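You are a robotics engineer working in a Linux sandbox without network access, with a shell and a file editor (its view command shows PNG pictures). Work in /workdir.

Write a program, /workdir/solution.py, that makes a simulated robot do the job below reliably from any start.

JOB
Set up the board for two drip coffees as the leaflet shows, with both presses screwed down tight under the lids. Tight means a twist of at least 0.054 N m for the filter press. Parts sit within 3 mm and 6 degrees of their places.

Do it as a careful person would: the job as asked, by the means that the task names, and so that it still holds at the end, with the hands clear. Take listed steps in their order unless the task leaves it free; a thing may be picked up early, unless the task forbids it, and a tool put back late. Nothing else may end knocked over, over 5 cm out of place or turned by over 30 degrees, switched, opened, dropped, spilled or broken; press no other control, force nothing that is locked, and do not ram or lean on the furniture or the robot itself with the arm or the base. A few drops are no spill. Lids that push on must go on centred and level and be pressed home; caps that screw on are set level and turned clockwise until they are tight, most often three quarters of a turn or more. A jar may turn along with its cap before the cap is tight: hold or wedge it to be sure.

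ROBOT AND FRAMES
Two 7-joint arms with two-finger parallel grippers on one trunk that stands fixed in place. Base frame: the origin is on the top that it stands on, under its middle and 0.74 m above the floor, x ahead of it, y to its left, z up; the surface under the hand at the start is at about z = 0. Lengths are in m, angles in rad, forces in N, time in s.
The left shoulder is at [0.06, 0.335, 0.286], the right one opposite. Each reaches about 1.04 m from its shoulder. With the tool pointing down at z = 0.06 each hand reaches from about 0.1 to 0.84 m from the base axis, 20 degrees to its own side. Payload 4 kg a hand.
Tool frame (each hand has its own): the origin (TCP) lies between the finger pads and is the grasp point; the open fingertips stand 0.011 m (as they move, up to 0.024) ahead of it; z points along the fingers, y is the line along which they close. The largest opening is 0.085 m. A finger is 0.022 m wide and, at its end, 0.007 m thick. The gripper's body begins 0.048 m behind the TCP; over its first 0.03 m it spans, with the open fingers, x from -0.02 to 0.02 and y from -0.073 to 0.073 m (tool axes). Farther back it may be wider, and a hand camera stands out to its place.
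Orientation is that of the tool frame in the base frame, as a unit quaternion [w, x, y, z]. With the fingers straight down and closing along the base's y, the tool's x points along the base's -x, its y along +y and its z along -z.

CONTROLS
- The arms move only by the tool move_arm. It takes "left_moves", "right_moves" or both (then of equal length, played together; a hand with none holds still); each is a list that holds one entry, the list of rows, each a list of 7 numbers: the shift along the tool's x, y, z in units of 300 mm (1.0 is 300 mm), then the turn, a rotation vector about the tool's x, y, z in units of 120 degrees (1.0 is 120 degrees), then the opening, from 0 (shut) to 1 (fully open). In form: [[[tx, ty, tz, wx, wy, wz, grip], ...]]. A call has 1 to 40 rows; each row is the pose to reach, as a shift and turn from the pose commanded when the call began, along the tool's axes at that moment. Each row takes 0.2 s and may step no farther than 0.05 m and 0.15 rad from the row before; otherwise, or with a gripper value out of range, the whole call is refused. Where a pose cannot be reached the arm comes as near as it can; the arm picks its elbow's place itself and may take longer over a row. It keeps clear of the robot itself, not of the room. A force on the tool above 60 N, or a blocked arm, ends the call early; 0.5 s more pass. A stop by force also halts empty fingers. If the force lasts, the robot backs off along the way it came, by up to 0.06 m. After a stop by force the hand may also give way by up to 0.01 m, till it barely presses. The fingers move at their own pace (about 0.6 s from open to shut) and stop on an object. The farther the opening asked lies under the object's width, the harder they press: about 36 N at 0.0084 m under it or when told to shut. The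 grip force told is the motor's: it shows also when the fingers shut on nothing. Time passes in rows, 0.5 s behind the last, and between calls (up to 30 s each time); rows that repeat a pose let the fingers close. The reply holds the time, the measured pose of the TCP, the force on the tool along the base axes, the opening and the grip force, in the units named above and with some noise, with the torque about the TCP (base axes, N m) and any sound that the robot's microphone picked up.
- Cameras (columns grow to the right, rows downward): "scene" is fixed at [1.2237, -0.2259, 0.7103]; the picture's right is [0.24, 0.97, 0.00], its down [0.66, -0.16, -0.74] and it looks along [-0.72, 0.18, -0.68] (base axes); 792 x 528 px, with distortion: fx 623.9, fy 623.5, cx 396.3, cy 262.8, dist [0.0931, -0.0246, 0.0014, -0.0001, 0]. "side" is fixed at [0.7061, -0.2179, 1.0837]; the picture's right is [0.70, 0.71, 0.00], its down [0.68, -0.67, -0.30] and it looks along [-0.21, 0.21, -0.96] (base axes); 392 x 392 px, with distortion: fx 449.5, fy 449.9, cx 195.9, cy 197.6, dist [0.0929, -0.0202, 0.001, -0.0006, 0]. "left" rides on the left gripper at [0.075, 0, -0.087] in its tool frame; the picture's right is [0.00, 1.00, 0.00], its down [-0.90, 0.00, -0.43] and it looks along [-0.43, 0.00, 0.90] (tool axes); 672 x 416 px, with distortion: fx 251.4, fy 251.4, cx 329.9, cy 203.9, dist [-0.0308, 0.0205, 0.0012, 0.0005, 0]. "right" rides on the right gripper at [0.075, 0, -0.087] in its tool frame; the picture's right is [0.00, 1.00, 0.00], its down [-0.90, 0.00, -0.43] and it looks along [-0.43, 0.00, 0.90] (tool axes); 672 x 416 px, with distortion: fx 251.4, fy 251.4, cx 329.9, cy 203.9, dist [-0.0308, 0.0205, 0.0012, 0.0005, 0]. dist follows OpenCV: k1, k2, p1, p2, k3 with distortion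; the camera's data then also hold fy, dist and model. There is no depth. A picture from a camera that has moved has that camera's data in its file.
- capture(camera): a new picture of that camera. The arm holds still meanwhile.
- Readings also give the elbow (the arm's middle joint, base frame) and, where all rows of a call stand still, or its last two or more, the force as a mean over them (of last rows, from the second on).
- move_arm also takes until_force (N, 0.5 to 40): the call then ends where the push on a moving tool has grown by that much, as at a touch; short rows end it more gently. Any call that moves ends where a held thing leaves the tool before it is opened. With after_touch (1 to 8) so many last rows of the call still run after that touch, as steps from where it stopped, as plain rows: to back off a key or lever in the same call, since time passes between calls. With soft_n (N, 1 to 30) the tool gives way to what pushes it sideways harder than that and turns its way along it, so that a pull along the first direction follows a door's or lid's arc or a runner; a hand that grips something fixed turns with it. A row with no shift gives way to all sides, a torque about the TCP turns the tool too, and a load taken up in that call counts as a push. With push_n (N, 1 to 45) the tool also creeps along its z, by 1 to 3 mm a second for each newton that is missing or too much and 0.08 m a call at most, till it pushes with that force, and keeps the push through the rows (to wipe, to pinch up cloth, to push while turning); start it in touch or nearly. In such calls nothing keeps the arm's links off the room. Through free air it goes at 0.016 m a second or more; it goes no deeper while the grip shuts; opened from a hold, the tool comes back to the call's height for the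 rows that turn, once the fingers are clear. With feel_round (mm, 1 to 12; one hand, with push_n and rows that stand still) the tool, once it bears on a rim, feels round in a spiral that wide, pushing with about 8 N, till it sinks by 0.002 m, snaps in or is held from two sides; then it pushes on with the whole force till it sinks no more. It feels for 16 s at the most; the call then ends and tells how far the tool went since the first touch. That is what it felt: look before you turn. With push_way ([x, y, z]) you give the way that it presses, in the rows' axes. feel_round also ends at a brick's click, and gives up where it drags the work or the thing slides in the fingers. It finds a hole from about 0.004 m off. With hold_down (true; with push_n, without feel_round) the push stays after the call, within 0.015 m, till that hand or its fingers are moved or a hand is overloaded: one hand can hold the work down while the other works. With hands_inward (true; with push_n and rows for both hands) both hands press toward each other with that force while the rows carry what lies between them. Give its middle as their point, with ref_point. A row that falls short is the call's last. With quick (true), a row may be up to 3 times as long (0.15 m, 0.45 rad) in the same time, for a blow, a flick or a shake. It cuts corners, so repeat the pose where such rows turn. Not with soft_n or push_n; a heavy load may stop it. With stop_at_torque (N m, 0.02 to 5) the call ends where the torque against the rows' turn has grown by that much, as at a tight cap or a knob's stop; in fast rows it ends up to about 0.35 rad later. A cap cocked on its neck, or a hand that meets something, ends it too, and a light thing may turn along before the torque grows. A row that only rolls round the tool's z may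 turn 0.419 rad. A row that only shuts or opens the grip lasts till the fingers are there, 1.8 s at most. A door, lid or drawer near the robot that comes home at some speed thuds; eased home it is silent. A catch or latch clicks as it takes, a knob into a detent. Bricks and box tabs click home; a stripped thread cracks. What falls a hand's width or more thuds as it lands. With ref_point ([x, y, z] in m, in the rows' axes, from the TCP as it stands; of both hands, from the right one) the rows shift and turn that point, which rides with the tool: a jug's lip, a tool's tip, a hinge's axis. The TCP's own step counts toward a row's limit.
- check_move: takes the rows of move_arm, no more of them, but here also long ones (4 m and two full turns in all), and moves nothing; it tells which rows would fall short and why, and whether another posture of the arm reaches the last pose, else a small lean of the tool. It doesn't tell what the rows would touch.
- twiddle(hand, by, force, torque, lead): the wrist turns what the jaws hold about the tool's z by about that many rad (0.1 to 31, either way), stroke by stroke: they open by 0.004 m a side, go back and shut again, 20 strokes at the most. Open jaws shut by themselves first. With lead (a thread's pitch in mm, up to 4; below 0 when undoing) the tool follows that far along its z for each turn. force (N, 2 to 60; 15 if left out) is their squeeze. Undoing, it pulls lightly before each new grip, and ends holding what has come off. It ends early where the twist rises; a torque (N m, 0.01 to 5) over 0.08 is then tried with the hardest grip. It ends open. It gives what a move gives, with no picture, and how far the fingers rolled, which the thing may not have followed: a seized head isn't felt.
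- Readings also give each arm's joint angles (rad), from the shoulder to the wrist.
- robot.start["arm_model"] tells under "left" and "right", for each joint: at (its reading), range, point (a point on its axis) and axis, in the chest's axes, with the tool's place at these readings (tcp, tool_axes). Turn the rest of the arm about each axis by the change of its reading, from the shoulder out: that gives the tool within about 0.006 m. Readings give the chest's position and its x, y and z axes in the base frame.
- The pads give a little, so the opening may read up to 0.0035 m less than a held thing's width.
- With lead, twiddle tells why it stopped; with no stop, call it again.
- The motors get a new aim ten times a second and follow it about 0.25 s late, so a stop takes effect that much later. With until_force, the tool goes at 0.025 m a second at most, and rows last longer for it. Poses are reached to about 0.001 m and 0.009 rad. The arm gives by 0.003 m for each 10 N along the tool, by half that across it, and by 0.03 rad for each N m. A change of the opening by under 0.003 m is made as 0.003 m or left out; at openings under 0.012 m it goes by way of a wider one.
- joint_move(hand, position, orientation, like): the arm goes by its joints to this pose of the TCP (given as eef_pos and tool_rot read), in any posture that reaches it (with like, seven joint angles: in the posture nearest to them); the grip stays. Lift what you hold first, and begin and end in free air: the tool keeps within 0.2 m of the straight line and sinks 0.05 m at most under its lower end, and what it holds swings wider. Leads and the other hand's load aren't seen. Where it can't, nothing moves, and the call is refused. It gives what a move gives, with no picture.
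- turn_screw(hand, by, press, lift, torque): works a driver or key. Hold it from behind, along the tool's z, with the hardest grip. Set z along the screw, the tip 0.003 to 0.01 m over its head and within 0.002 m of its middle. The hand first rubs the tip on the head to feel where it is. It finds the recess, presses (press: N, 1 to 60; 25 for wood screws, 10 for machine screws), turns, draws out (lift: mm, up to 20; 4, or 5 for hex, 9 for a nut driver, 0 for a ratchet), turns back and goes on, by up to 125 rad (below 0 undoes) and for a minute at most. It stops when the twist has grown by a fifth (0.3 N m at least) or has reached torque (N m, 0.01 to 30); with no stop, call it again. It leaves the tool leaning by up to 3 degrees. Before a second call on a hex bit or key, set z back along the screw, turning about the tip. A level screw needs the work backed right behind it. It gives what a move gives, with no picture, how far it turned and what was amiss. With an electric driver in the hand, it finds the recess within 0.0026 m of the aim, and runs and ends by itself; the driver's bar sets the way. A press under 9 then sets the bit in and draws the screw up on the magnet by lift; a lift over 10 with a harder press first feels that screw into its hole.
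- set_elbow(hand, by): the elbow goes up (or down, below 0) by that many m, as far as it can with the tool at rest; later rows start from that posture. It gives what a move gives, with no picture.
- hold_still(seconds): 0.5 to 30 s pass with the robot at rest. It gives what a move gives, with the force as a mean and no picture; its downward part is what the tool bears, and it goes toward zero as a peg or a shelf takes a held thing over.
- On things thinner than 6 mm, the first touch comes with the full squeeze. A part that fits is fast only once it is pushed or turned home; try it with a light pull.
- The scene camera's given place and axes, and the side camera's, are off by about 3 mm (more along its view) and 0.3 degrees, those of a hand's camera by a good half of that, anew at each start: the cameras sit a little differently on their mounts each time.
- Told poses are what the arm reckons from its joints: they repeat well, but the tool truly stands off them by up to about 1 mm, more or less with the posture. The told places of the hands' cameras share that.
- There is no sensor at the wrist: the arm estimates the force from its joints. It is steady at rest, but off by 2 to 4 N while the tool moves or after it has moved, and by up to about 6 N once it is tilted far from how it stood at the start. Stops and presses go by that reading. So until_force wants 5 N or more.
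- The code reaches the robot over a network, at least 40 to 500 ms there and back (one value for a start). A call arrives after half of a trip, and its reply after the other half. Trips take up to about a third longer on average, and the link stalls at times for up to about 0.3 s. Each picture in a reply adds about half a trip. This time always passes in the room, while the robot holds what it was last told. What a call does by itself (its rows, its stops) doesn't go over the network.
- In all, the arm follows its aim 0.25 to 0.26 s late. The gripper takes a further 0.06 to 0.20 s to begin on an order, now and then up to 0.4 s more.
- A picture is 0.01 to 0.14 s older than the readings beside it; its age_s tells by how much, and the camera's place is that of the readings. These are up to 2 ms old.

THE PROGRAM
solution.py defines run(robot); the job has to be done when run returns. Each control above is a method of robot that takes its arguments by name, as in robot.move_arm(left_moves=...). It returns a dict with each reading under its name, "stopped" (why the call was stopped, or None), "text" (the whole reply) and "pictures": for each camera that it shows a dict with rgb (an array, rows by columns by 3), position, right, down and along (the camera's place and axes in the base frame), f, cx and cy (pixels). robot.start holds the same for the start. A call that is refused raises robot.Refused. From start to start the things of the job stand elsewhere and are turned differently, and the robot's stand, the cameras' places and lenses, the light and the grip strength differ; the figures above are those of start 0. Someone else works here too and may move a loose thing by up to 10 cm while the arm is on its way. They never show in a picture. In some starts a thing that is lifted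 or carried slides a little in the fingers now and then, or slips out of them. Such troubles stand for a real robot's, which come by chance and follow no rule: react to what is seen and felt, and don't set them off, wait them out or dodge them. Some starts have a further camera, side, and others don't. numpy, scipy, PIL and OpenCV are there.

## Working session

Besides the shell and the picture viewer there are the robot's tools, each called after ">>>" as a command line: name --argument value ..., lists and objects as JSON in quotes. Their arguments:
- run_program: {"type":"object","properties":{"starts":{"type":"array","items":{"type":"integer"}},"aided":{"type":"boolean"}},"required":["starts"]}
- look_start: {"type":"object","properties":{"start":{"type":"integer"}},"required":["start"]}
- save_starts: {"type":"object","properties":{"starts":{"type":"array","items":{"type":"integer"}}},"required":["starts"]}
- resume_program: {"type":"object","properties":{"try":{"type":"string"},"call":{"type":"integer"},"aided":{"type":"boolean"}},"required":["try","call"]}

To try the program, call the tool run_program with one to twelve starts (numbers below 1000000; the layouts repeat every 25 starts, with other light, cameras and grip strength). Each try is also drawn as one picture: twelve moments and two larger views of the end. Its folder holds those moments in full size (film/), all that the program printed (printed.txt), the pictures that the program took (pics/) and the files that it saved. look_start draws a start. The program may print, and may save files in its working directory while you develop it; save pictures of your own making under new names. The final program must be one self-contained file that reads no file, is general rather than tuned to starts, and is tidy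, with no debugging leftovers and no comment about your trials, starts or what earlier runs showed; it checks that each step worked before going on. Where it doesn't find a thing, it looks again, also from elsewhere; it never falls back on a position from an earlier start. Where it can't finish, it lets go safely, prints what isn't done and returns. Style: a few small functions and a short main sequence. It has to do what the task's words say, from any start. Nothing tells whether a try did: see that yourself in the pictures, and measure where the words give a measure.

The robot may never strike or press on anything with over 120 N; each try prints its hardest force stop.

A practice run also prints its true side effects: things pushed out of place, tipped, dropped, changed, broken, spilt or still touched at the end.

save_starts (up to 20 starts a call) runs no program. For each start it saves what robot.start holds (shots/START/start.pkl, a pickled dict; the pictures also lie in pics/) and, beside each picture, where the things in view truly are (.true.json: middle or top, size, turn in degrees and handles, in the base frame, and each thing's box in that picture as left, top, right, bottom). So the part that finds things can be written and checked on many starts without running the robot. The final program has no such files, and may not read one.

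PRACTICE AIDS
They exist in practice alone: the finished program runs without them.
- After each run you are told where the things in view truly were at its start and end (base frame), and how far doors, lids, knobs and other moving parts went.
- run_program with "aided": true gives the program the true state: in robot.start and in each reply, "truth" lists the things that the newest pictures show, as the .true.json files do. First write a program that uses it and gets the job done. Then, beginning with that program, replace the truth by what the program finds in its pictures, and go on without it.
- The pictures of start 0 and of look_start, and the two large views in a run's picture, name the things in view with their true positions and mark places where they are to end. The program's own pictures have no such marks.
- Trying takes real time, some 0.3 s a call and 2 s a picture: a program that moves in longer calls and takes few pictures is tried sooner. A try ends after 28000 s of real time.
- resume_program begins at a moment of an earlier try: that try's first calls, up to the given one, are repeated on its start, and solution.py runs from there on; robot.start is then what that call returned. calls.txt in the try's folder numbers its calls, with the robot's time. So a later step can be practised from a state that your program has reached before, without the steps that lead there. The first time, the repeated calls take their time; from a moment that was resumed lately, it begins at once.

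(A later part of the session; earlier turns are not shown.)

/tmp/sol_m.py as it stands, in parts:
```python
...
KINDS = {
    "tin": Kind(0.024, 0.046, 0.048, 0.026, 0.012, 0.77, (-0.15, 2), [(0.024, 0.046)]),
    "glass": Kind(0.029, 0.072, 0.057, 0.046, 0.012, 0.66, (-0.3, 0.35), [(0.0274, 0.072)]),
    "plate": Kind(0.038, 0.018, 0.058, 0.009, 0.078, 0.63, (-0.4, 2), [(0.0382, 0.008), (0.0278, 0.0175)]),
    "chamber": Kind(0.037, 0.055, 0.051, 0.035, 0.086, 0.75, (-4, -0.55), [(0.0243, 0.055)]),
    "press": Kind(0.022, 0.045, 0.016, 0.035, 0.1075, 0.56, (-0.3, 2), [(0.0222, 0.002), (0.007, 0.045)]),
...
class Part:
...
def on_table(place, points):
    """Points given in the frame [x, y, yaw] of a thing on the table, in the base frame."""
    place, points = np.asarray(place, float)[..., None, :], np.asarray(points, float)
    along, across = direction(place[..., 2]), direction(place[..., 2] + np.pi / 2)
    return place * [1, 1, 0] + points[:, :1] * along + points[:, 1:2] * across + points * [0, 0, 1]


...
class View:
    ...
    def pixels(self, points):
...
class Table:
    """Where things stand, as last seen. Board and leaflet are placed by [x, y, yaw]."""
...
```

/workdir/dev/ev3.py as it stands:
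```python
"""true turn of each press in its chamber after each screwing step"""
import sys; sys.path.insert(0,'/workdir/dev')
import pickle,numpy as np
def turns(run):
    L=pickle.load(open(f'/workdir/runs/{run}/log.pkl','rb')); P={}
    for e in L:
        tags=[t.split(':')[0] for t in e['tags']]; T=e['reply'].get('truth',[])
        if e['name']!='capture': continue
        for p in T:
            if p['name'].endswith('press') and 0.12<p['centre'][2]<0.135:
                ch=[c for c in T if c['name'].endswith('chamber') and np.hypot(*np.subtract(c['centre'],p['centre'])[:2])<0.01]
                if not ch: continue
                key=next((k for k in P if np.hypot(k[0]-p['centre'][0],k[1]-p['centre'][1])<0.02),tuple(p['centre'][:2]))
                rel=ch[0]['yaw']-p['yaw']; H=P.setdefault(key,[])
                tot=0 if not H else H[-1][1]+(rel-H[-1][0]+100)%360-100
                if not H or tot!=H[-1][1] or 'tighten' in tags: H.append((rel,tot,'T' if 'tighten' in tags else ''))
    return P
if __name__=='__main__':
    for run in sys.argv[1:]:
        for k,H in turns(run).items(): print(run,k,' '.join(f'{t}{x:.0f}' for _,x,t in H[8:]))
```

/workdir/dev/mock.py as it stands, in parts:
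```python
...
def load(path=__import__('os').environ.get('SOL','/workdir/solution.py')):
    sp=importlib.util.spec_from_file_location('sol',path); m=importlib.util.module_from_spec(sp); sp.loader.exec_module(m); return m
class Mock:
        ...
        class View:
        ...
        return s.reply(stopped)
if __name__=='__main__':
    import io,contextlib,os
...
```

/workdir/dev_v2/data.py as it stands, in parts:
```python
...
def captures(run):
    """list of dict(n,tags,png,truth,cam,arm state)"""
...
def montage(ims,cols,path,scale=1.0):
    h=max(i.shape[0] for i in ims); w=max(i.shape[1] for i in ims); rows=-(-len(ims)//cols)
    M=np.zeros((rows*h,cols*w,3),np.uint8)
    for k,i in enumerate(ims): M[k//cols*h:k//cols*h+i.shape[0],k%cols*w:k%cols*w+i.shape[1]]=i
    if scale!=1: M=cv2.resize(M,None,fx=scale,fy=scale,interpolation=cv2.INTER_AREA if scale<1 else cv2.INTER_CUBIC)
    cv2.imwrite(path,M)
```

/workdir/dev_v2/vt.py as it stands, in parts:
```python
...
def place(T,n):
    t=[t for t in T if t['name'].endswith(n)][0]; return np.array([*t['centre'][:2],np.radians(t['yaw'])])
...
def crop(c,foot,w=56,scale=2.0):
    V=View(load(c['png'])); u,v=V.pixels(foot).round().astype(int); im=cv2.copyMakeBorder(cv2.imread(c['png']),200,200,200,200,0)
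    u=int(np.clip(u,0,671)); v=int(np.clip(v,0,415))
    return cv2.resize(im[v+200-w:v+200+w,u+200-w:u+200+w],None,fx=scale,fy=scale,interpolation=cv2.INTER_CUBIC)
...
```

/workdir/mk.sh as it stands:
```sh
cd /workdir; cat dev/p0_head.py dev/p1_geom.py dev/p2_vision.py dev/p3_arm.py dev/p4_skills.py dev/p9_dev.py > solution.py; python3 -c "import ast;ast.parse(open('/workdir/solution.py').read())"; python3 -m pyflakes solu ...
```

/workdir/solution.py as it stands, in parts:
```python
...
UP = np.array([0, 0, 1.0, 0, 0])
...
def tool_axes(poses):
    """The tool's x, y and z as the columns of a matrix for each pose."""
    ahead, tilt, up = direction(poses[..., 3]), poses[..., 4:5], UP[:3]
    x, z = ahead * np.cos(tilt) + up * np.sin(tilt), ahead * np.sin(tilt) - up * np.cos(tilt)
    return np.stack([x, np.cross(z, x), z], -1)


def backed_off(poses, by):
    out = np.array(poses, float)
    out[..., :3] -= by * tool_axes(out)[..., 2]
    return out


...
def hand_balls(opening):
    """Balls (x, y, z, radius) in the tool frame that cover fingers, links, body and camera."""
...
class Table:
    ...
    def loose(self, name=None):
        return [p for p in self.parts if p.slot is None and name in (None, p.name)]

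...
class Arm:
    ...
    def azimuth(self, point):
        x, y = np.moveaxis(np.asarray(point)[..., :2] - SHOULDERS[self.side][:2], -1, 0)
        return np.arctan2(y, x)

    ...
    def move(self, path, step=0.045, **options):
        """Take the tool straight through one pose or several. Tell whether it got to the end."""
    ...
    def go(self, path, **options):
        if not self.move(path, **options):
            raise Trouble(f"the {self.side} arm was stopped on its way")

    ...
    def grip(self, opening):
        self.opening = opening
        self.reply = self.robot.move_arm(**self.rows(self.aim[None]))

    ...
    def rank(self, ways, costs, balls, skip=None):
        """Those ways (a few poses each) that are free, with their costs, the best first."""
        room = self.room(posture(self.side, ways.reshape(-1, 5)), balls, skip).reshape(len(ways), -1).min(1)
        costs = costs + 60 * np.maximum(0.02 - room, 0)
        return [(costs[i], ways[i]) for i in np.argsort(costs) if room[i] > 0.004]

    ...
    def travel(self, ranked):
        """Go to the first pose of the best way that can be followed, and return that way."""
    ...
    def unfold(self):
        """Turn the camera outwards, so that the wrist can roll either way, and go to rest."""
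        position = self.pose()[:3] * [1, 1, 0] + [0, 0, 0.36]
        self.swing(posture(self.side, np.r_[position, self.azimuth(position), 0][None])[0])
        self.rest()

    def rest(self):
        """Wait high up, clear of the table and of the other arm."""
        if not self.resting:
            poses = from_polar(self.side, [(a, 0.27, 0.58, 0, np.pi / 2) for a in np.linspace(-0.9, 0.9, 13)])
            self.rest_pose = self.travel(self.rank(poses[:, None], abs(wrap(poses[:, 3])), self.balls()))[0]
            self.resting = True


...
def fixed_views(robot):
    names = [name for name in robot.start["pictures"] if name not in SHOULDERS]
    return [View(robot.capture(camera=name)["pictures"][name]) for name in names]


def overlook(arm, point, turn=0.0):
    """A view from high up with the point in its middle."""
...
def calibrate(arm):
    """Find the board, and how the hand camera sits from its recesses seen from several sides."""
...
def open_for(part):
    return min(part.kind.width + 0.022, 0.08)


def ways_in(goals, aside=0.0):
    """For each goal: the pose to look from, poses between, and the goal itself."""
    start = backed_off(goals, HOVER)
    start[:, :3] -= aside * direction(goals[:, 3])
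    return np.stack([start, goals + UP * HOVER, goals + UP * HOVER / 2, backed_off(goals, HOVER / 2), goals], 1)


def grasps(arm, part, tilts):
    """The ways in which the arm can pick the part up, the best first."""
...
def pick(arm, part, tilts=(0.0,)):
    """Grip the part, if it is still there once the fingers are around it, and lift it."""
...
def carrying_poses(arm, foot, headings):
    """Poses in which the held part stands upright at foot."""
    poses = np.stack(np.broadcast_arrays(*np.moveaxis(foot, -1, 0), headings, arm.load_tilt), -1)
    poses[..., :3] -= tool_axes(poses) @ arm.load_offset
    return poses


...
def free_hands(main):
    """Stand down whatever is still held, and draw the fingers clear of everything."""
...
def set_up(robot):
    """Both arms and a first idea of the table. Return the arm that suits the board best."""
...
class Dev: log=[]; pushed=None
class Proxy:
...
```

```bash
cd /workdir && grep -v "^knob\|^seat" runs/026_start15/full.txt | cut -c1-130 | head -64; python3 dev/lg.py 026_start18 166 174 | cut -c1-200;  python3 dev/ev3.py $(ls runs | grep 026) | awk '{print $1, $(NF-3),$(NF-2),$(NF-1),$NF}'
```

```text
marks 16 0.34 [-1.2 -0.6  2.3  2.7  0.3 -0.6]
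survey 8 pr1.1 gl1.1 gl0.8 ch0.7 ch0.7 pl0.7 li0.6 pr0.6 pl0.5 li0.4 ti0.3
lowered tin None [ 0.2 -0.2 -0.1] True
Trouble: the grip missed a tin
survey 8 pr1.2 gl1.2 gl0.7 ch0.7 pl0.7 ch0.7 li0.6 pr0.6 pl0.5 li0.4
survey 15 gl2.2 pr1.8 gl1.5 pl1.2 ch1.2 ch1.1 pl1.1 li1.1 pr1.0 li0.9
survey 23 gl2.7 pr2.5 gl2.4 ch2.2 ch2.0 pr2.0 pl1.8 li1.6 pl1.5 li1.4
Trouble: there is no tin within reach
survey 8 gl1.2 pr1.2 gl0.7 ch0.7 ch0.7 pl0.6 li0.6 pr0.6 pl0.5 li0.3
survey 15 gl2.2 pr1.8 gl1.5 pl1.3 ch1.2 pl1.1 ch1.1 li1.1 pr1.1 li0.9
survey 23 gl2.7 pr2.5 gl2.4 ch2.1 ch2.0 pr1.9 pl1.8 li1.7 pl1.5 li1.4
Trouble: there is no tin within reach
survey 8 gl1.2 pr1.1 gl0.7 ch0.7 ch0.7 pl0.7 li0.6 pr0.6 pl0.5 li0.3 ti0.1
lowered tin 0 [ 0.3  0.3 -0. ] True
sits tin 0 [-0.3  0.3]  0.9
lowered glass -1 [ 0.2 -0.2 -0.5] True
sits glass -1 [ 0.3 -0.6]  0.93
lowered glass None [ 0.4 -0.8  0.3] True
lowered glass 1 [-0.3 -0.2  0.4] True
sits glass 1 [0.7 0.1]  0.94
lowered plate -1 [0.3 0.4 0.5] True
sits plate -1 [ 0.1 -0.2]  0.75
lowered plate None [ 0.7 -0.8 -0.4] True
lowered plate 1 [0.1 0.6 0.6] True
sits plate 1 [ 0.1 -1. ]  0.76
lowered chamber -1 [ 0.5  0.4 -0.1] True
sits chamber -1 [ 0.6 -0.8] 0.6 0.82
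lowered chamber None [ 0.1 -0.4  0.3] True
lowered chamber 1 [ 0.2  0.3 -0.1] True
sits chamber 1 [0.9 0.1] 3.4 0.86
lowered chamber 1 [ 0.3  1.  -0.1] True
sits chamber 1 [ 0.5 -0.8] -10.3 0.86
lowered chamber 1 [ 0.1  0.4 -0.5] True
sits chamber 1 [ 0.7 -0.2] -17.2 0.85
lowered chamber 1 [ 0.5  0.9 -0.5] True
Trouble: a chamber does not sit well
survey 8 pr1.2 li0.6 pr0.6 li0.3
sits chamber 1 [-0.4 -0.8] -10.3 0.87
lowered chamber 1 [-0.1  0.7  6.9] True
sits chamber 1 [-0.1 -0.7] -18.1 0.85
lowered chamber 1 [ 0.3 -0.  -0.2] True
sits chamber 1 [-0.8 -0. ] -16.1 0.86
lowered chamber 1 [-0.3  0.4 -0.1] True
sits chamber 1 [ 0.5 -0.1] -9.2 0.85
lowered chamber 1 [-0.4  0.   7.3] True
Trouble: a chamber does not sit well
survey 8 pr1.2 pr0.7 li0.6 li0.3
sits chamber 1 [-0.2 -0.1] -24.4 0.88
lowered chamber 1 [0.2 0.5 0.1] True
sits chamber 1 [ 0.6 -0.7] -10.3 0.84
lowered chamber 1 [ 0.1  0.5 -0.1] True
sits chamber 1 [0.5 0.3] 19.5 0.86
lowered chamber 1 [-0.4  0.6  0.1] True
sits chamber 1 [ 0.8 -0. ] -0.0 0.86
lowered press -1 [0.4 0.7 1.5] True
tighten 7.2 (array([ 1.4, -1.6, 23.4]), np.float64(0.3)) [-0.7  1.1]
sits chamber -1 [ 0.5 -0. ] 0.3 0.78
lowered press None [ 0.2 -0.9  0.3] True
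lowered press 1 [ 0.4  0.6 -0.1] True
tighten 36.1 (array([-0.6, -1.7, 23.7]), np.float64(1.2)) [-0.1 -0.1]
sits chamber 1 [-0.1 -0.3] -0.0 0.79
lowered lid None [ 0.3 -0.2  5. ] True
lowered lid -1 [ 0.3  0.5 -1. ] True
sits lid -1 [-0. -0.]  0.71
166     capture look approach pick fetch persist glass:[0.229, 0.475, 0.036],174.0,0
167 291.6 pick fetch persist l [0.2428 0.482  0.1409] h26.3 t-10.0 r-0.1 F [-1.7, -0.5, 1.5] w 0.0792 0.1 q 0.002  
168 295.5 pick fetch persist l [0.2314 0.476  0.0671] h26.3 t-9.9 r-0.1 F [-0.5, -1.6, 2.7] w 0.0792 0.0 q 0.019 {'until_force': 10} 
169     capture look pick fetch persist glass:[0.229, 0.475, 0.036],174.0,0
170 297.7 grip pick fetch persist l [0.2316 0.4761 0.0675] h26.3 t-9.9 r-0.1 F [-1.0, -1.4, 1.8] w 0.0568 28.2 q 0.017  
171 299.6 pick fetch persist l [0.2322 0.4767 0.1477] h26.3 t-10.1 r0.2 F [-0.3, 0.0, 0.3] w 0.0 20.5 q 0.014  STOP
172 300.8 grip free_hands persist <module> l [0.2322 0.4767 0.1477] h26.3 t-10.2 r0.2 F [-0.3, 0.1, 0.9] w 0.0148 0.0 q 0.014  
173 302.0 free_hands persist <module> l [0.2322 0.4766 0.1983] h26.2 t-10.0 r0.1 F [-2.7, -1.5, -0.6] w 0.0148 0.0 q 0.016  
174 303.9 follow travel rest travel l [0.2318 0.4771 0.4198] h26.2 t-9.9 r0.0 F [-1.2, -1.9, -0.8] w 0.0148 0.1 q 0.04  
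026_start10 1419 T1439 1440 T1440
026_start10 1414 1418 1417 T1440
026_start12 1420 T1440 T1440 1441
026_start12 1420 T1440 1441 1440
026_start15 1417 T1439 1440 T1440
026_start15 1419 1420 T1441 1440
026_start17 1420 T1441 1440 T1440
026_start17 1418 1419 T1440 1441
026_start21 1419 1420 T1440 T1440
026_start21 1417 1420 T1440 1441
026_start22 T1440 1439 T1440 T1440
026_start22 1421 1420 T1439 1440
026_start4 1421 T1440 T1440 T1440
026_start4 1416 T1438 1439 T1440
026_start6 1420 T1441 T1441 1440
026_start6 1354 1413 1419 T1440
026_start7 1417 1418 T1441 T1441
026_start7 1422 1421 T1441 1440
026_start9 1419 1420 T1441 T1441
026_start9 1355 1415 1419 T1440
```

```bash
cd /workdir && python3 /tmp/b.py | grep -A4 "^026" | grep -v "^0" | cut -c1-330; cat > /tmp/a.py <<'E'
exec(open('/workdir/dev/vt.py').read())
C=captures('026_start18')
ims=[]
for c in C:
    if 171<c['n']<330:
        for t in c['truth']:
            if t['name'].endswith('glass') and t['tilt']>20:
                print(c['n'],c['cam'],t['centre'],t['yaw'],t['tilt'])
                if c['cam'] in('left','right'): ims.append(crop(c,np.array(t['centre']),42,3))
montage(ims[:12],4,'/workdir/v/a.png')
E
python3 /tmp/a.py | head -14
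```

```text
   n281 t377.7 ['move', 'go', 'pick', 'fetch'] w0.0567 from [0.489 0.222 0.028] at [0.489 0.222 0.109] stopped in row 5 ( -> {('plate', (0.489, 0.222, 0.009), 0)}
   n171 t299.6 ['move', 'go', 'pick', 'fetch'] w0.0568 from [0.232 0.476 0.068] at [0.232 0.477 0.148] stopped in row 5 ( -> {('press', (0.341, 0.469, 0.023), 0), ('glass', (0.249, 0.397, 0.026), 86)}
   n258 t391.5 ['move', 'go', 'pick', 'fetch'] w0.0576 from [ 0.261 -0.375  0.03 ] at [ 0.261 -0.376  0.12 ] stopped in row 5 ( -> {('plate', (0.258, -0.382, 0.009), 0)}
   n484 t703.8 ['swing', 'follow', 'travel', 'seat'] w0.0508 from [0.348 0.284 0.24 ] at [0.332 0.279 0.249] stopped (right han -> {('press', (0.355, 0.201, 0.023), 0)}
   n84 t170.8 ['move', 'go', 'pick', 'fetch'] w0.0472 from [ 0.754 -0.063  0.049] at [ 0.754 -0.062  0.12 ] stopped in row 5 ( -> {('tin', (0.753, -0.068, 0.023), 0), ('press', (0.675, -0.046, 0.023), 0)}
   n92 t157.1 ['move', 'put_down', 'seat', 'install'] w0.0472 from [0.443 0.166 0.149] at [0.497 0.143 0.097] stopped in row 4 ( -> {('tin', (0.496, 0.143, 0.035), 0)}
186 right [0.249, 0.397, 0.026] -167.0 86
189 right [0.249, 0.397, 0.026] -167.0 86
192 right [0.249, 0.397, 0.026] -167.0 86
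195 right [0.249, 0.397, 0.026] -167.0 86
203 left [0.249, 0.397, 0.026] -167.0 86
207 left [0.249, 0.397, 0.026] -167.0 86
210 left [0.249, 0.397, 0.026] -167.0 86
216 left [0.249, 0.397, 0.026] -167.0 86
217 scene [0.249, 0.397, 0.026] -167.0 86
218 side [0.249, 0.397, 0.026] -167.0 86
231 right [0.249, 0.397, 0.026] -167.0 86
235 right [0.249, 0.397, 0.026] -167.0 86
238 right [0.249, 0.397, 0.026] -167.0 86
245 left [0.249, 0.397, 0.026] -167.0 86
```

View /workdir/v/a.png

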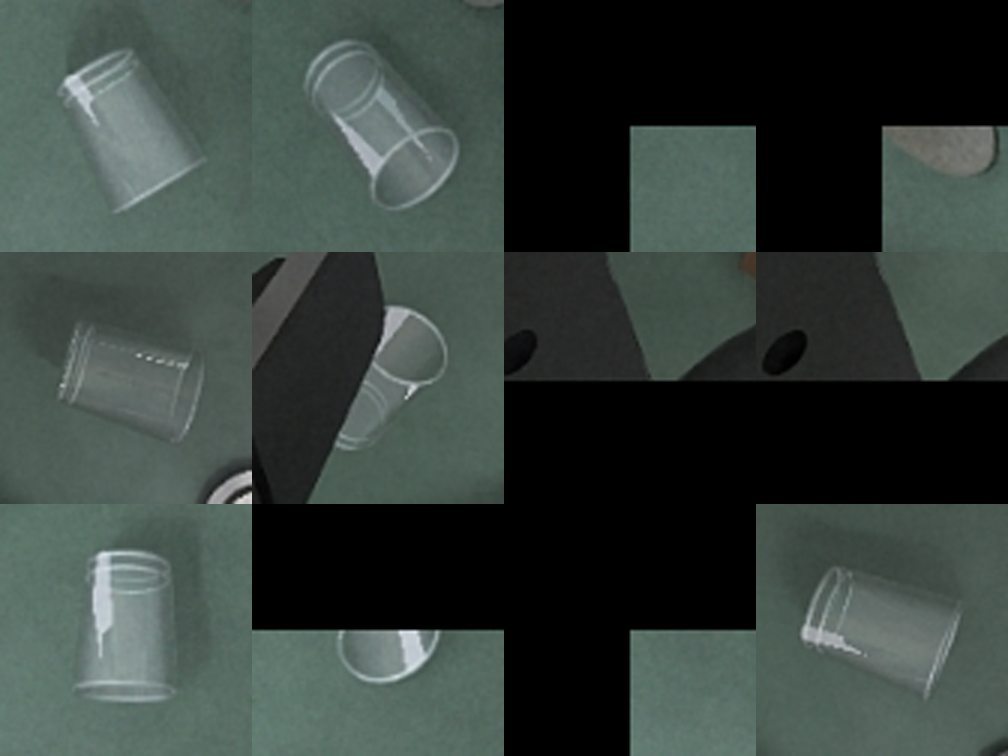

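```bash
cd /workdir && cat > dev/t_fall.py <<'E'
exec(open('/workdir/dev/vt.py').read())
FALL={'glass':(0.04,[(0.0235,0),(0.0245,0.008),(0.028,0.072)]),'lid':(0.007,[(0.0282,0.007),(0.0225,0),(0.0075,0.033)]),'press':(0.001,[(0.0222,0.001),(0.0075,0.045)])}
def lying_rings(name):
    waist,rings=FALL[name]; (r0,h0),(r1,h1)=rings[0],rings[-1]
    slope=np.arctan2(r0-r1,h1-h0); a=np.linspace(0,2*np.pi,16,endpoint=False)
    pts=np.array([np.c_[0*a+waist-h,r*np.cos(a),r*np.sin(a)] for r,h in rings]).reshape(-1,3)
    pts=Rotation.from_euler('y',-slope).apply(pts)
    return pts-[0,0,pts[:,2].min()]
def edges(view,blur):
    im=cv2.GaussianBlur(view.image*np.float32([1,2]),(0,0),0.6)
    down,right=np.gradient(im,axis=(0,1))
    e=((right+1j*down)**2).sum(-1)/((right**2+down**2).sum(-1)+0.03**2)
    return cv2.GaussianBlur(np.float32(np.dstack([e.real,e.imag])),(0,0),blur)
def scores(views,pts,places,gap):
    P=np.float32(on_table(places,pts)); out=[]
    for v in views:
        E=edges(v,gap*v.picture['f']/np.linalg.norm(v.position[2])*0.5); s=[]
        for part in np.array_split(P,len(P)//20000+1):
            px=np.float32(v.pixels(part)); z=(px@np.complex64([1,1j])).reshape(len(part),-1,16)
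            t=(np.roll(z,1,2)-np.roll(z,-1,2)).reshape(len(part),-1)
            T=cv2.remap(E,px,None,cv2.INTER_LINEAR)@np.complex64([1,1j])
            s.append(-(T*np.exp(-2j*np.angle(t))).real.mean(1))
        out.append(np.concatenate(s))
    return np.array(out)
def find(views,name,table):
    pts=lying_rings(name)
    spots=on_table(table.leaflet,np.mgrid[-0.65:0.65:0.008,-0.65:0:0.008,0:1].reshape(3,-1).T)
    spots=spots[table.gap(spots+[0,0,0.01],0.015)>0]
    places=(spots[:,None]+np.arange(0,6.28,np.pi/8)[:,None]*[0,0,1]).reshape(-1,3)
    steps=np.mgrid[-1:2,-1:2,-30:31:30].reshape(3,-1).T
    for gap in 0.008*0.7**np.arange(5):
        S=scores(views,pts,places,gap); s=np.sort(S,0)[-3:].mean(0)
        o=np.argsort(-s)[:600]; best=places[o]
        places=np.unique((best[:,None]+steps*gap/3).reshape(-1,3),axis=0)
    far=[i for i in o if 0]
    return best[0],s[o[0]],S[:,o[0]]
def surveys(run):
    out=[];cur=[]
    for c in captures(run):
        if 'survey' in c['tags'] and c['cam'] in('left','right'): cur.append(c)
        elif cur and c['cam']=='scene': out.append(cur); cur=[]
    return out
if __name__=='__main__':
  for run,name in [('026_start18','glass'),('025_start1','lid')]:
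    SV=surveys(run)
    for k in (0,-3,-2):
        C=SV[k]; T={}
        for c in C:
            for t in c['truth']: T[(t['name'],tuple(np.round(t['centre'],2)))]=t
        T=list(T.values()); P=[Part(t['name'].split()[-1],np.array([*t['centre'][:2],0])) for t in T if t['name'].split()[-1] in KINDS and t['tilt']<20]
        table=Table(place(T,'leaflet'),place(T,'board'),[],P); views=[View(load(c['png'])) for c in C]
        print(run,k,[(t['centre'],t['yaw'],t['tilt']) for t in T if t['tilt']>20])
        for n in FALL:
            t0=time.time(); b,s,S=find(views,n,table); print('   ',n,b*[1,1,57.3],round(s,2),S.round(2),round(time.time()-t0))
E
timeout 570 python3 dev/t_fall.py
```

```text
026_start18 0 []
    glass [  0.324   0.035 180.013] 0.52 [-0.    0.58  0.38  0.3   0.62 -0.  ] 9
    lid [  0.161   0.01  169.974] 0.29 [-0.    0.13  0.35  0.37  0.16 -0.  ] 9
    press [  0.176   0.083 153.629] 0.47 [-0.    0.17  0.44  0.45  0.51 -0.  ] 6
026_start18 -3 [([0.249, 0.397, 0.026], -167.0, 86)]
    glass [  0.325   0.08  179.142] 0.55 [ 0.04  0.55  0.3  -0.    0.39  0.26  0.7  -0.  ] 11
    lid [  0.013   0.172 180.715] 0.33 [ 0.05  0.14  0.27 -0.    0.37  0.36 -0.   -0.  ] 12
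    press [  0.226   0.381 191.625] 0.44 [ 0.39  0.19 -0.   -0.    0.68  0.25 -0.   -0.  ] 8
026_start18 -2 [([0.249, 0.397, 0.026], -167.0, 86)]
    glass [  0.325   0.105 179.051] 0.55 [ 0.56  0.56  0.11  0.01  0.52  0.05 -0.  ] 11
    lid [0.465 0.141 4.781] 0.31 [ 0.25  0.3  -0.    0.18  0.33  0.3  -0.  ] 10
    press [  0.138   0.059 183.923] 0.5 [ 0.61  0.41  0.48  0.38  0.25  0.27 -0.  ] 5
025_start1 0 []
    glass [ 0.341 -0.059 -7.793] 0.41 [-0.    0.55 -0.11 -0.    0.14  0.55  0.09 -0.  ] 8
    lid [  0.351  -0.08  345.992] 0.36 [ 0.57  0.08  0.03 -0.    0.4   0.09  0.08 -0.  ] 9
    press [  0.381  -0.185 257.557] 0.47 [ 0.45  0.48 -0.01 -0.    0.26  0.49  0.01 -0.  ] 6
025_start1 -3 [([0.251, 0.011, 0.015], 163.0, 129)]
    glass [  0.548  -0.031 249.764] 0.4 [ 0.44  0.38  0.24 -0.    0.26  0.39  0.22 -0.  ] 10
    lid [ 0.258  0.017 44.041] 0.49 [ 0.49  0.48 -0.   -0.    0.27  0.49 -0.   -0.  ] 10
    press [  0.451  -0.173 277.047] 0.46 [ 0.05  0.29  0.02 -0.    0.12  0.42  0.68 -0.  ] 6
025_start1 -2 [([0.251, 0.011, 0.015], 163.0, 129)]
    glass [-0.003 -0.078 90.204] 0.45 [ 0.45  0.41 -0.   -0.    0.49 -0.   -0.   -0.  ] 10
    lid [ 0.258  0.017 42.056] 0.54 [ 0.6   0.52  0.13 -0.    0.51  0.44 -0.   -0.  ] 10
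    press [  0.777   0.228 334.316] 0.45 [ 0.23  0.54  0.2   0.    0.12  0.53  0.27 -0.  ] 7
```

```bash
cd /workdir && cat > dev/x_topple.py <<'E'

def run(robot):
    p=Proxy(robot); main=set_up(p); rng=np.random.default_rng(int(abs(main.table.board[0])*1e5))
    try:
        main.other.unfold(); main.unfold(); calibrate(main); survey(main); table=main.table
        for name in ('glass','lid','press'):
            done=False
            for k in rng.permutation(8):
                arm=(main,main.other)[k%2]; t0,t1=[(-0.55,1.0),(0.95,-0.62)][k//2%2]; parts=table.loose(name)
                if len(parts)<2: break
                part=parts[k//4]
                if not grasps(arm,part,(t0,)): continue
                try:
                    pick(arm,part,(t0,))
                    arm.load_tilt=t1; arm.load_offset=np.array([0,0,-0.03])@tool_axes(np.r_[0,0,0,0,t1])+[0,0,0.015]
                    spots=on_table(table.leaflet,np.mgrid[-0.4:0.41:0.03,-0.46:-0.15:0.03,0:1].reshape(3,-1).T)
                    spots=spots[table.gap(spots+[0,0,0.01],0.05)>0.025]; spots=spots[rng.permutation(len(spots))[:60]]
                    turns=rng.uniform(-1.6,1.6,(len(spots),4))
                    goals=carrying_poses(arm,spots[:,None],arm.azimuth(spots)[:,None]+turns).reshape(-1,5)
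                    goal=arm.travel(arm.rank(ways_in(goals)[:,1:],rng.random(len(goals)),hand_balls(0.08)))[-1]
                    arm.go(goal+UP*0.02,step=0.02); arm.move(goal-UP*0.01,step=0.002,until_force=6); arm.grip(open_for(part)); arm.load=None
                    arm.go(backed_off(arm.aim,0.06)+UP*0.06,step=0.02)
                    table.parts.append(Part('tin',(goal[:3]+tool_axes(goal)@arm.load_offset)*[1,1,0])); table.parts.append(Part('glass',table.parts[-1].foot)) if name=='glass' and 0 else 0
                    print('toppled',name,arm.side,goal.round(2)); break
                except Trouble as e: print(e); free_hands(main)
        main.rest(); main.other.rest(); print('rest at call',p.n)
        for shift,turn in((0,0),(0.13,0.6)):
            for arm in (main, main.other):
                for along in np.linspace(-0.45, 0.45, 4) + shift:
                    with suppress(Trouble): survey_view(arm,along,turn)
            fixed_views(p)
    finally: _pk.dump(Dev.log,open('log.pkl','wb'))
def survey_view(arm,along,turn):
    def survey(): overlook(arm, on_table(arm.table.leaflet, [(along, -0.3, 0)])[0], turn)
    survey()
E
sh mk.sh; cat dev/x_topple.py >> solution.py; python3 -c "import ast;ast.parse(open('solution.py').read())"
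```

```text
(no output)
```

>>> run_program --starts '[25,30,31,34,35,36,38,42]' --aided true

```text
start 25: the program ran to its end; ended at 335 s after 217 calls; force stops 0; side effects: none; picture: runs/027_start25/film.png
truly, at the start (base frame, m): coffee serving board middle [0.473, -0.076, 0.01], turned 7.0 degrees; coffee glass middle [0.315, 0.114, 0.036], turned -118.0 degrees; drip plate middle [0.209, -0.133, 0.009], turned 119.0 degrees; filter chamber middle [0.436, 0.058, 0.028], turned 36.0 degrees; filter lid middle [0.075, 0.132, 0.017], turned -52.0 degrees; coffee glass middle [0.779, 0.133, 0.036], turned 116.0 degrees; drip plate middle [0.703, 0.037, 0.009], turned 3.0 degrees; filter chamber middle [0.582, -0.196, 0.028], turned 168.0 degrees; filter lid middle [0.764, -0.133, 0.017], turned -178.0 degrees; condensed milk tin middle [0.618, 0.098, 0.023], turned -72.0 degrees; filter press middle [0.172, 0.119, 0.023], turned 132.0 degrees; filter press middle [0.841, -0.037, 0.023], turned 134.0 degrees; drip coffee leaflet middle [0.463, 0.305, 0.133], turned 6.0 degrees
truly, at the end (base frame, m): coffee serving board middle [0.473, -0.076, 0.01], turned 7.0 degrees; coffee glass middle [0.922, -0.096, 0.026], turned -36.0 degrees; drip plate middle [0.209, -0.133, 0.009], turned 119.0 degrees; filter chamber middle [0.436, 0.058, 0.028], turned 36.0 degrees; filter lid middle [0.075, 0.132, 0.017], turned -52.0 degrees; coffee glass middle [0.779, 0.133, 0.036], turned 116.0 degrees; drip plate middle [0.703, 0.037, 0.009], turned 3.0 degrees; filter chamber middle [0.582, -0.196, 0.028], turned 168.0 degrees; filter lid middle [0.274, 0.091, 0.015], turned 48.0 degrees; condensed milk tin middle [0.618, 0.098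, 0.023], turned -72.0 degrees; filter press middle [0.157, 0.01, 0.015], turned -127.0 degrees; filter press middle [0.841, -0.037, 0.023], turned 134.0 degrees
marks 17 0.36 [-1.1 -1.8 -1.5 -0.5  2.1  1.5]
survey 8 pl0.9 pr0.9 pl0.9 li0.8 pr0.7 ch0.6 gl0.6 gl0.6 ti0.5 li0.5 ch0.4
toppled glass right [ 0.91 -0.13  0.04  1.02  1.  ]
toppled lid right [ 0.3   0.1   0.04  0.42 -0.62]
toppled press right [ 0.19 -0.    0.04  0.02 -0.62]
rest at call 149

start 30: the program ran to its end; ended at 487 s after 259 calls; force stops 0; side effects: none; picture: runs/027_start30/film.png
truly, at the start (base frame, m): coffee serving board middle [0.503, -0.044, 0.01], turned -1.0 degrees; coffee glass middle [0.3, -0.197, 0.036], turned -158.0 degrees; drip plate middle [0.106, 0.137, 0.009], turned -143.0 degrees; filter chamber middle [0.291, -0.01, 0.028], turned -162.0 degrees; filter lid middle [0.442, 0.11, 0.017], turned -10.0 degrees; coffee glass middle [0.738, 0.104, 0.036], turned -157.0 degrees; drip plate middle [0.753, -0.209, 0.009], turned 87.0 degrees; filter chamber middle [0.983, -0.137, 0.028], turned -148.0 degrees; filter lid middle [0.887, 0.092, 0.017], turned -66.0 degrees; condensed milk tin middle [0.393, -0.21, 0.023], turned 10.0 degrees; filter press middle [0.141, -0.2, 0.023], turned -59.0 degrees; filter press middle [0.611, 0.093, 0.023], turned -30.0 degrees; drip coffee leaflet middle [0.441, 0.318, 0.133], turned 2.0 degrees
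truly, at the end (base frame, m): coffee serving board middle [0.503, -0.044, 0.01], turned -1.0 degrees; coffee glass middle [0.3, -0.197, 0.036], turned -158.0 degrees; drip plate middle [0.106, 0.137, 0.009], turned -143.0 degrees; filter chamber middle [0.291, -0.01, 0.028], turned -162.0 degrees; filter lid middle [0.442, 0.11, 0.017], turned -10.0 degrees; coffee glass middle [0.217, 0.069, 0.026], turned -170.0 degrees; drip plate middle [0.753, -0.209, 0.009], turned 87.0 degrees; filter chamber middle [0.983, -0.137, 0.028], turned -148.0 degrees; filter lid middle [0.163, -0.108, 0.015], turned 1.0 degrees; condensed milk tin middle [0.393, -0.21, 0.023], turned 10.0 degrees; filter press middle [0.875, 0.108, 0.015], turned -83.0 degrees; filter press middle [0.556, 0.088, 0.023], turned -46.0 degrees
marks 16 0.45 [ 1.7  0.2 -1.9 -2.  -0.5  2.4]
survey 8 pr0.8 gl0.8 li0.8 li0.7 pl0.7 pr0.7 ch0.6 pl0.5 ch0.4 ti0.4 gl0.4
the grip missed a glass
toppled glass right [ 0.23  0.1   0.04  1.17 -0.62]
toppled lid right [ 0.17 -0.08  0.04  1.41 -0.62]
the grip missed a press
a press is not where it was
toppled press right [ 0.84  0.11  0.04 -0.06  1.  ]
rest at call 189

start 31: the program crashed; ended at 198 s after 127 calls; force stops 0; side effects: ph lid1 is still touched; picture: runs/027_start31/film.png
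truly, at the start (base frame, m): coffee serving board middle [0.493, -0.064, 0.01], turned -167.0 degrees; coffee glass middle [0.449, 0.098, 0.036], turned 112.0 degrees; drip plate middle [0.317, -0.257, 0.009], turned -150.0 degrees; filter chamber middle [0.223, 0.02, 0.028], turned -147.0 degrees; filter lid middle [0.044, -0.141, 0.017], turned 139.0 degrees; coffee glass middle [0.72, 0.1, 0.036], turned -146.0 degrees; drip plate middle [0.779, -0.262, 0.009], turned -71.0 degrees; filter chamber middle [0.71, -0.019, 0.028], turned 40.0 degrees; filter lid middle [0.873, -0.044, 0.017], turned -97.0 degrees; condensed milk tin middle [0.575, 0.092, 0.023], turned -29.0 degrees; filter press middle [0.092, 0.044, 0.023], turned -76.0 degrees; filter press middle [0.856, 0.074, 0.023], turned -82.0 degrees; drip coffee leaflet middle [0.586, 0.301, 0.133], turned 0.0 degrees
truly, at the end (base frame, m): coffee serving board middle [0.493, -0.064, 0.01], turned -167.0 degrees; coffee glass middle [0.357, 0.054, 0.026], turned 115.0 degrees; drip plate middle [0.317, -0.257, 0.009], turned -150.0 degrees; filter chamber middle [0.223, 0.02, 0.028], turned -147.0 degrees; filter lid middle [0.044, -0.141, 0.017], turned 139.0 degrees; coffee glass middle [0.72, 0.1, 0.036], turned -146.0 degrees; drip plate middle [0.779, -0.262, 0.009], turned -71.0 degrees; filter chamber middle [0.71, -0.019, 0.028], turned 40.0 degrees; filter lid middle [0.872, -0.045, 0.21], turned -97.0 degrees; condensed milk tin middle [0.575, 0.092, 0.023], turned -29.0 degrees; filter press middle [0.092, 0.044, 0.023], turned -76.0 degrees; filter press middle [0.856, 0.074, 0.023], turned -82.0 degrees
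 6 (row 6: joint 6 at its end (1 is at the shoulder); short by 0.013 m and 0.017 rad)']
toppled glass right [ 0.38  0.08  0.04  0.47 -0.62]
REFUSED it found no way there; nothing moved
REFUSED it found no way there; nothing moved
REFUSED it found no way there; nothing moved
REFUSED it found no way there; nothing moved
REFUSED it found no way there; nothing moved
REFUSED it found no way there; nothing moved
REFUSED it found no way there; nothing moved
REFUSED it found no way there; nothing moved
REFUSED it found no way there; nothing moved
REFUSED it found no way there; nothing moved
REFUSED it found no way there; nothing moved
REFUSED it found no way there; nothing moved
the right arm finds no way
REFUSED it found no way there; nothing moved
REFUSED it found no way there; nothing moved
REFUSED it found no way there; nothing moved
REFUSED it found no way there; nothing moved
REFUSED it found no way there; nothing moved
REFUSED it found no way there; nothing moved
REFUSED it found no way there; nothing moved
REFUSED it found no way there; nothing moved
REFUSED it found no way there; nothing moved
REFUSED it found no way there; nothing moved
REFUSED it found no way there; nothing moved
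REFUSED it found no way there; nothing moved
Traceback (most recent call last):
  File "solution.py", line 1125, in run
    goal=arm.travel(arm.rank(ways_in(goals)[:,1:],rng.random(len(goals)),hand_balls(0.08)))[-1]
         ~~~~~~~~~~^^^^^^^^^^^^^^^^^^^^^^^^^^^^^^^^^^^^^^^^^^^^^^^^^^^^^^^^^^^^^^^^^^^^^^^^
  File "solution.py", line 646, in travel
    raise Trouble(f"the {self.side} arm finds no way")
<run_path>.Trouble: the right arm finds no way

During handling of the above exception, another exception occurred:

Traceback (most recent call last):
  File "solution.py", line 1130, in run
    except Trouble as e: print(e); free_hands(main)
                                   ~~~~~~~~~~^^^^^^
  File "solution.py", line 1023, in free_hands
    set_aside(arm, main)
    ~~~~~~~~~^^^^^^^^^^^
  File "solution.py", line 835, in set_aside
    goal = arm.travel(free_spots(arm, main))[-1]
           ~~~~~~~~~~^^^^^^^^^^^^^^^^^^^^^^^
  File "solution.py", line 646, in travel
    raise Trouble(f"the {self.side} arm finds no way")
<run_path>.Trouble: the right arm finds no way

start 34: the program ran to its end; ended at 325 s after 209 calls; force stops 0; side effects: none; picture: runs/027_start34/film.png
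truly, at the start (base frame, m): coffee serving board middle [0.281, 0.109, 0.01], turned -178.0 degrees; coffee glass middle [0.674, 0.063, 0.036], turned 136.0 degrees; drip plate middle [0.488, 0.239, 0.009], turned 130.0 degrees; filter chamber middle [0.779, 0.024, 0.028], turned -36.0 degrees; filter lid middle [0.662, -0.108, 0.017], turned 27.0 degrees; coffee glass middle [-0.145, -0.065, 0.036], turned 110.0 degrees; drip plate middle [0.177, -0.108, 0.009], turned 20.0 degrees; filter chamber middle [0.32, -0.061, 0.028], turned -179.0 degrees; filter lid middle [-0.088, 0.082, 0.017], turned 120.0 degrees; condensed milk tin middle [0.462, -0.041, 0.023], turned 113.0 degrees; filter press middle [0.592, 0.152, 0.023], turned 26.0 degrees; filter press middle [-0.013, 0.178, 0.023], turned -7.0 degrees; drip coffee leaflet middle [0.405, -0.306, 0.133], turned -174.0 degrees
truly, at the end (base frame, m): coffee serving board middle [0.281, 0.109, 0.01], turned -178.0 degrees; coffee glass middle [0.018, -0.162, 0.026], turned 101.0 degrees; drip plate middle [0.488, 0.239, 0.009], turned 130.0 degrees; filter chamber middle [0.779, 0.024, 0.028], turned -36.0 degrees; filter lid middle [0.637, -0.003, 0.015], turned 155.0 degrees; coffee glass middle [-0.145, -0.065, 0.036], turned 110.0 degrees; drip plate middle [0.177, -0.108, 0.009], turned 20.0 degrees; filter chamber middle [0.32, -0.061, 0.028], turned -179.0 degrees; filter lid middle [-0.088, 0.082, 0.017], turned 120.0 degrees; condensed milk tin middle [0.462, -0.041, 0.023], turned 113.0 degrees; filter press middle [0.739, -0.104, 0.014], turned -131.0 degrees; filter press middle [-0.013, 0.178, 0.023], turned -7.0 degrees
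marks 15 0.37 [ 0.1  1.7  0.6 -0.8  0.1 -1.3]
survey 8 gl1.0 ch1.0 li0.8 ch0.7 pr0.7 ti0.6 pr0.5 pl0.5 gl0.4 li0.3 pl0.2
toppled glass right [ 0.05 -0.15  0.04  0.17 -0.62]
117 198.0 ['follow:619', 'travel:641', 'run:1125'] ['stopped (left hand): the held thing left the tool; the commanded pose is now the measured one']
the left arm was stopped on its way
toppled press left [ 0.71 -0.08  0.04 -0.31  1.  ]
rest at call 146

start 35: the program ran to its end; ended at 373 s after 229 calls; force stops 0; side effects: none; picture: runs/027_start35/film.png
truly, at the start (base frame, m): coffee serving board middle [0.567, -0.094, 0.01], turned -6.0 degrees; coffee glass middle [0.313, -0.133, 0.036], turned -144.0 degrees; drip plate middle [0.179, -0.183, 0.009], turned -30.0 degrees; filter chamber middle [0.313, 0.071, 0.028], turned -174.0 degrees; filter lid middle [0.15, -0.075, 0.017], turned -118.0 degrees; coffee glass middle [0.533, 0.038, 0.036], turned 91.0 degrees; drip plate middle [0.735, -0.272, 0.009], turned -178.0 degrees; filter chamber middle [0.757, 0.025, 0.028], turned -22.0 degrees; filter lid middle [0.862, 0.05, 0.017], turned 152.0 degrees; condensed milk tin middle [0.199, 0.137, 0.023], turned 128.0 degrees; filter press middle [0.02, 0.14, 0.023], turned 149.0 degrees; filter press middle [0.61, 0.021, 0.023], turned -39.0 degrees; drip coffee leaflet middle [0.51, 0.304, 0.133], turned 7.0 degrees
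truly, at the end (base frame, m): coffee serving board middle [0.567, -0.094, 0.01], turned -6.0 degrees; coffee glass middle [0.313, -0.133, 0.036], turned -144.0 degrees; drip plate middle [0.179, -0.183, 0.009], turned -30.0 degrees; filter chamber middle [0.313, 0.071, 0.028], turned -174.0 degrees; filter lid middle [0.708, 0.125, 0.015], turned 24.0 degrees; coffee glass middle [0.987, -0.097, 0.026], turned 115.0 degrees; drip plate middle [0.735, -0.272, 0.009], turned -178.0 degrees; filter chamber middle [0.757, 0.025, 0.028], turned -22.0 degrees; filter lid middle [0.862, 0.05, 0.017], turned 152.0 degrees; condensed milk tin middle [0.199, 0.137, 0.023], turned 128.0 degrees; filter press middle [0.957, 0.199, 0.015], turned 42.0 degrees; filter press middle [0.61, 0.021, 0.023], turned -39.0 degrees
marks 16 0.4 [-1.7 -0.1 -1.9 -0.6  2.7  0.4]
survey 8 li0.9 gl0.9 pl0.8 pr0.8 ch0.7 ch0.7 gl0.6 pl0.6 pr0.6 li0.6 ti0.5
toppled glass right [ 0.96 -0.11  0.04  0.39  1.  ]
the grip missed a lid
toppled lid right [ 0.69  0.14  0.04 -0.33  1.  ]
toppled press left [0.92 0.19 0.04 0.09 1.  ]
rest at call 160

start 36: the program ran to its end; ended at 336 s after 205 calls; force stops 0; side effects: none; picture: runs/027_start36/film.png
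truly, at the start (base frame, m): coffee serving board middle [0.462, -0.13, 0.01], turned 6.0 degrees; coffee glass middle [0.184, -0.097, 0.036], turned -122.0 degrees; drip plate middle [0.432, 0.095, 0.009], turned 23.0 degrees; filter chamber middle [0.281, 0.02, 0.028], turned 63.0 degrees; filter lid middle [0.17, 0.003, 0.017], turned -72.0 degrees; coffee glass middle [0.534, 0.026, 0.036], turned -84.0 degrees; drip plate middle [0.672, 0.037, 0.009], turned 135.0 degrees; filter chamber middle [0.713, -0.104, 0.028], turned -160.0 degrees; filter lid middle [0.836, -0.165, 0.017], turned -50.0 degrees; condensed milk tin middle [0.278, -0.275, 0.023], turned -118.0 degrees; filter press middle [0.304, 0.138, 0.023], turned -1.0 degrees; filter press middle [0.779, 0.158, 0.023], turned -39.0 degrees; drip coffee leaflet middle [0.426, 0.307, 0.133], turned 0.0 degrees
truly, at the end (base frame, m): coffee serving board middle [0.462, -0.13, 0.01], turned 6.0 degrees; coffee glass middle [0.184, -0.097, 0.036], turned -122.0 degrees; drip plate middle [0.432, 0.095, 0.009], turned 23.0 degrees; filter chamber middle [0.281, 0.02, 0.028], turned 63.0 degrees; filter lid middle [0.848, 0.043, 0.015], turned -59.0 degrees; coffee glass middle [0.57, 0.049, 0.026], turned 175.0 degrees; drip plate middle [0.672, 0.037, 0.009], turned 135.0 degrees; filter chamber middle [0.713, -0.104, 0.028], turned -160.0 degrees; filter lid middle [0.836, -0.165, 0.017], turned -50.0 degrees; condensed milk tin middle [0.278, -0.275, 0.023], turned -118.0 degrees; filter press middle [0.304, 0.138, 0.023], turned -1.0 degrees; filter press middle [0.097, 0.076, 0.015], turned -60.0 degrees
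marks 17 0.49 [ 0.6  1.   2.5 -3.6  0.8  0.7]
survey 8 pl1.1 li0.9 ch0.9 gl0.8 ti0.6 ch0.6 pr0.5 gl0.5 li0.4 pr0.4 pl0.4
toppled glass left [ 0.54  0.02  0.04 -1.64 -0.62]
toppled lid right [0.83 0.03 0.04 0.2  1.  ]
toppled press right [ 0.13  0.09  0.04  0.6  -0.62]
rest at call 137

start 38: the program ran to its end; ended at 391 s after 217 calls; force stops 0; side effects: none; picture: runs/027_start38/film.png
truly, at the start (base frame, m): coffee serving board middle [0.548, 0.052, 0.01], turned 176.0 degrees; coffee glass middle [0.925, -0.076, 0.036], turned 89.0 degrees; drip plate middle [0.749, 0.117, 0.009], turned -19.0 degrees; filter chamber middle [0.542, 0.239, 0.028], turned -130.0 degrees; filter lid middle [0.83, 0.014, 0.017], turned -94.0 degrees; coffee glass middle [0.076, 0.093, 0.036], turned -150.0 degrees; drip plate middle [0.314, 0.11, 0.009], turned 60.0 degrees; filter chamber middle [0.319, -0.034, 0.028], turned 74.0 degrees; filter lid middle [0.185, -0.18, 0.017], turned 40.0 degrees; condensed milk tin middle [0.411, -0.131, 0.023], turned -138.0 degrees; filter press middle [0.633, -0.07, 0.023], turned -22.0 degrees; filter press middle [0.217, 0.218, 0.023], turned -96.0 degrees; drip coffee leaflet middle [0.637, -0.282, 0.133], turned 178.0 degrees
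truly, at the end (base frame, m): coffee serving board middle [0.548, 0.052, 0.01], turned 176.0 degrees; coffee glass middle [0.925, -0.076, 0.036], turned 89.0 degrees; drip plate middle [0.749, 0.117, 0.009], turned -19.0 degrees; filter chamber middle [0.542, 0.239, 0.028], turned -130.0 degrees; filter lid middle [0.83, 0.014, 0.017], turned -94.0 degrees; coffee glass middle [0.917, 0.145, 0.026], turned 118.0 degrees; drip plate middle [0.314, 0.11, 0.009], turned 60.0 degrees; filter chamber middle [0.319, -0.034, 0.028], turned 74.0 degrees; filter lid middle [0.816, -0.094, 0.015], turned 129.0 degrees; condensed milk tin middle [0.411, -0.131, 0.023], turned -138.0 degrees; filter press middle [0.633, -0.07, 0.023], turned -22.0 degrees; filter press middle [0.506, -0.114, 0.015], turned 179.0 degrees
marks 16 0.32 [ 0.5 -1.5 -0.  -1.  -2.8  2.1]
survey 8 li1.0 pl0.7 pr0.7 ch0.7 gl0.7 ch0.6 li0.6 pl0.6 pr0.5 ti0.4 gl0.2
toppled glass right [0.88 0.14 0.04 0.36 1.  ]
toppled lid left [ 0.79 -0.1   0.04  0.36  1.  ]
toppled press left [ 0.5  -0.08  0.04 -1.41  1.  ]
rest at call 147

start 42: the program ran to its end; ended at 471 s after 245 calls; force stops 0; side effects: ph lid1 on the floor; picture: runs/027_start42/film.png
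truly, at the start (base frame, m): coffee serving board middle [0.197, -0.117, 0.01], turned -68.0 degrees; coffee glass middle [0.185, 0.1, 0.036], turned -145.0 degrees; drip plate middle [0.398, 0.426, 0.009], turned 145.0 degrees; filter chamber middle [0.299, 0.221, 0.028], turned -21.0 degrees; filter lid middle [0.17, 0.342, 0.017], turned 34.0 degrees; coffee glass middle [0.421, -0.481, 0.036], turned -63.0 degrees; drip plate middle [0.177, -0.363, 0.009], turned -81.0 degrees; filter chamber middle [0.398, -0.174, 0.028], turned -59.0 degrees; filter lid middle [0.385, -0.277, 0.017], turned 89.0 degrees; condensed milk tin middle [0.428, 0.187, 0.023], turned 140.0 degrees; filter press middle [0.35, 0.008, 0.023], turned -47.0 degrees; filter press middle [0.282, -0.316, 0.023], turned 14.0 degrees; drip coffee leaflet middle [0.613, 0.085, 0.133], turned -87.0 degrees
truly, at the end (base frame, m): coffee serving board middle [0.197, -0.117, 0.01], turned -68.0 degrees; coffee glass middle [0.185, 0.1, 0.036], turned -145.0 degrees; drip plate middle [0.398, 0.426, 0.009], turned 145.0 degrees; filter chamber middle [0.299, 0.221, 0.028], turned -21.0 degrees; filter lid middle [0.17, 0.342, 0.017], turned 34.0 degrees; coffee glass middle [0.27, 0.386, 0.026], turned 56.0 degrees; drip plate middle [0.177, -0.363, 0.009], turned -81.0 degrees; filter chamber middle [0.398, -0.174, 0.028], turned -59.0 degrees; condensed milk tin middle [0.428, 0.187, 0.023], turned 140.0 degrees; filter press middle [0.35, 0.008, 0.023], turned -47.0 degrees
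marks 17 0.31 [ 0.8 -0.1  0.  -0.4  1.7  1.5]
survey 7 ch0.9 pr0.9 ch0.8 li0.8 gl0.7 pr0.6 gl0.5 li0.4 ti0.3 pl0.3 pl0.3
toppled glass left [ 0.3   0.38  0.04 -0.37 -0.62]
the grip missed a lid
REFUSED it found no way there; nothing moved
133 272.7 ['follow:619', 'travel:641', 'run:1125'] ['heard: thud', 'stopped (left hand): the held thing left the tool; the commanded pose is now the measured one']
the left arm was stopped on its way
134 274.0 ['free_hands:1026', 'run:1130', '<module>:74'] ['heard: thud, thud, thud']
toppled press right [0.15 0.46 0.04 2.39 1.  ]
rest at call 164
```

```bash
cd /workdir && cat > /tmp/a.py <<'E'
exec(open('/workdir/dev/t_fall.py').read().split("if __name__")[0])
ims=[]
for r in (25,30,34,35,36,38):
    C=[c for c in captures(f'027_start{r}') if 'survey_view' in c['tags']]
    for name in('press','lid'):
        L=[]
        for c in C:
            for t in c['truth']:
                if t['name'].endswith(name) and t['tilt']>20:
                    V=View(load(c['png'])); u=V.pixels(np.array(t['centre']))
                    if 60<u[0]<610 and 30<u[1]<300: L.append((np.linalg.norm(V.position-t['centre']),c,t))
        L.sort(key=lambda x:x[0])
        for _,c,t in L[:3]: ims.append(crop(c,np.array(t['centre']),26,3.2))
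        ims+= [ims[-1]*0]*(-len(ims)%3)
montage(ims,6,'/workdir/v/a.png')
E
python3 /tmp/a.py; python3 dev/lg.py 027_start31 112 130 -q | cut -c1-250
```

```text
(no output)
```

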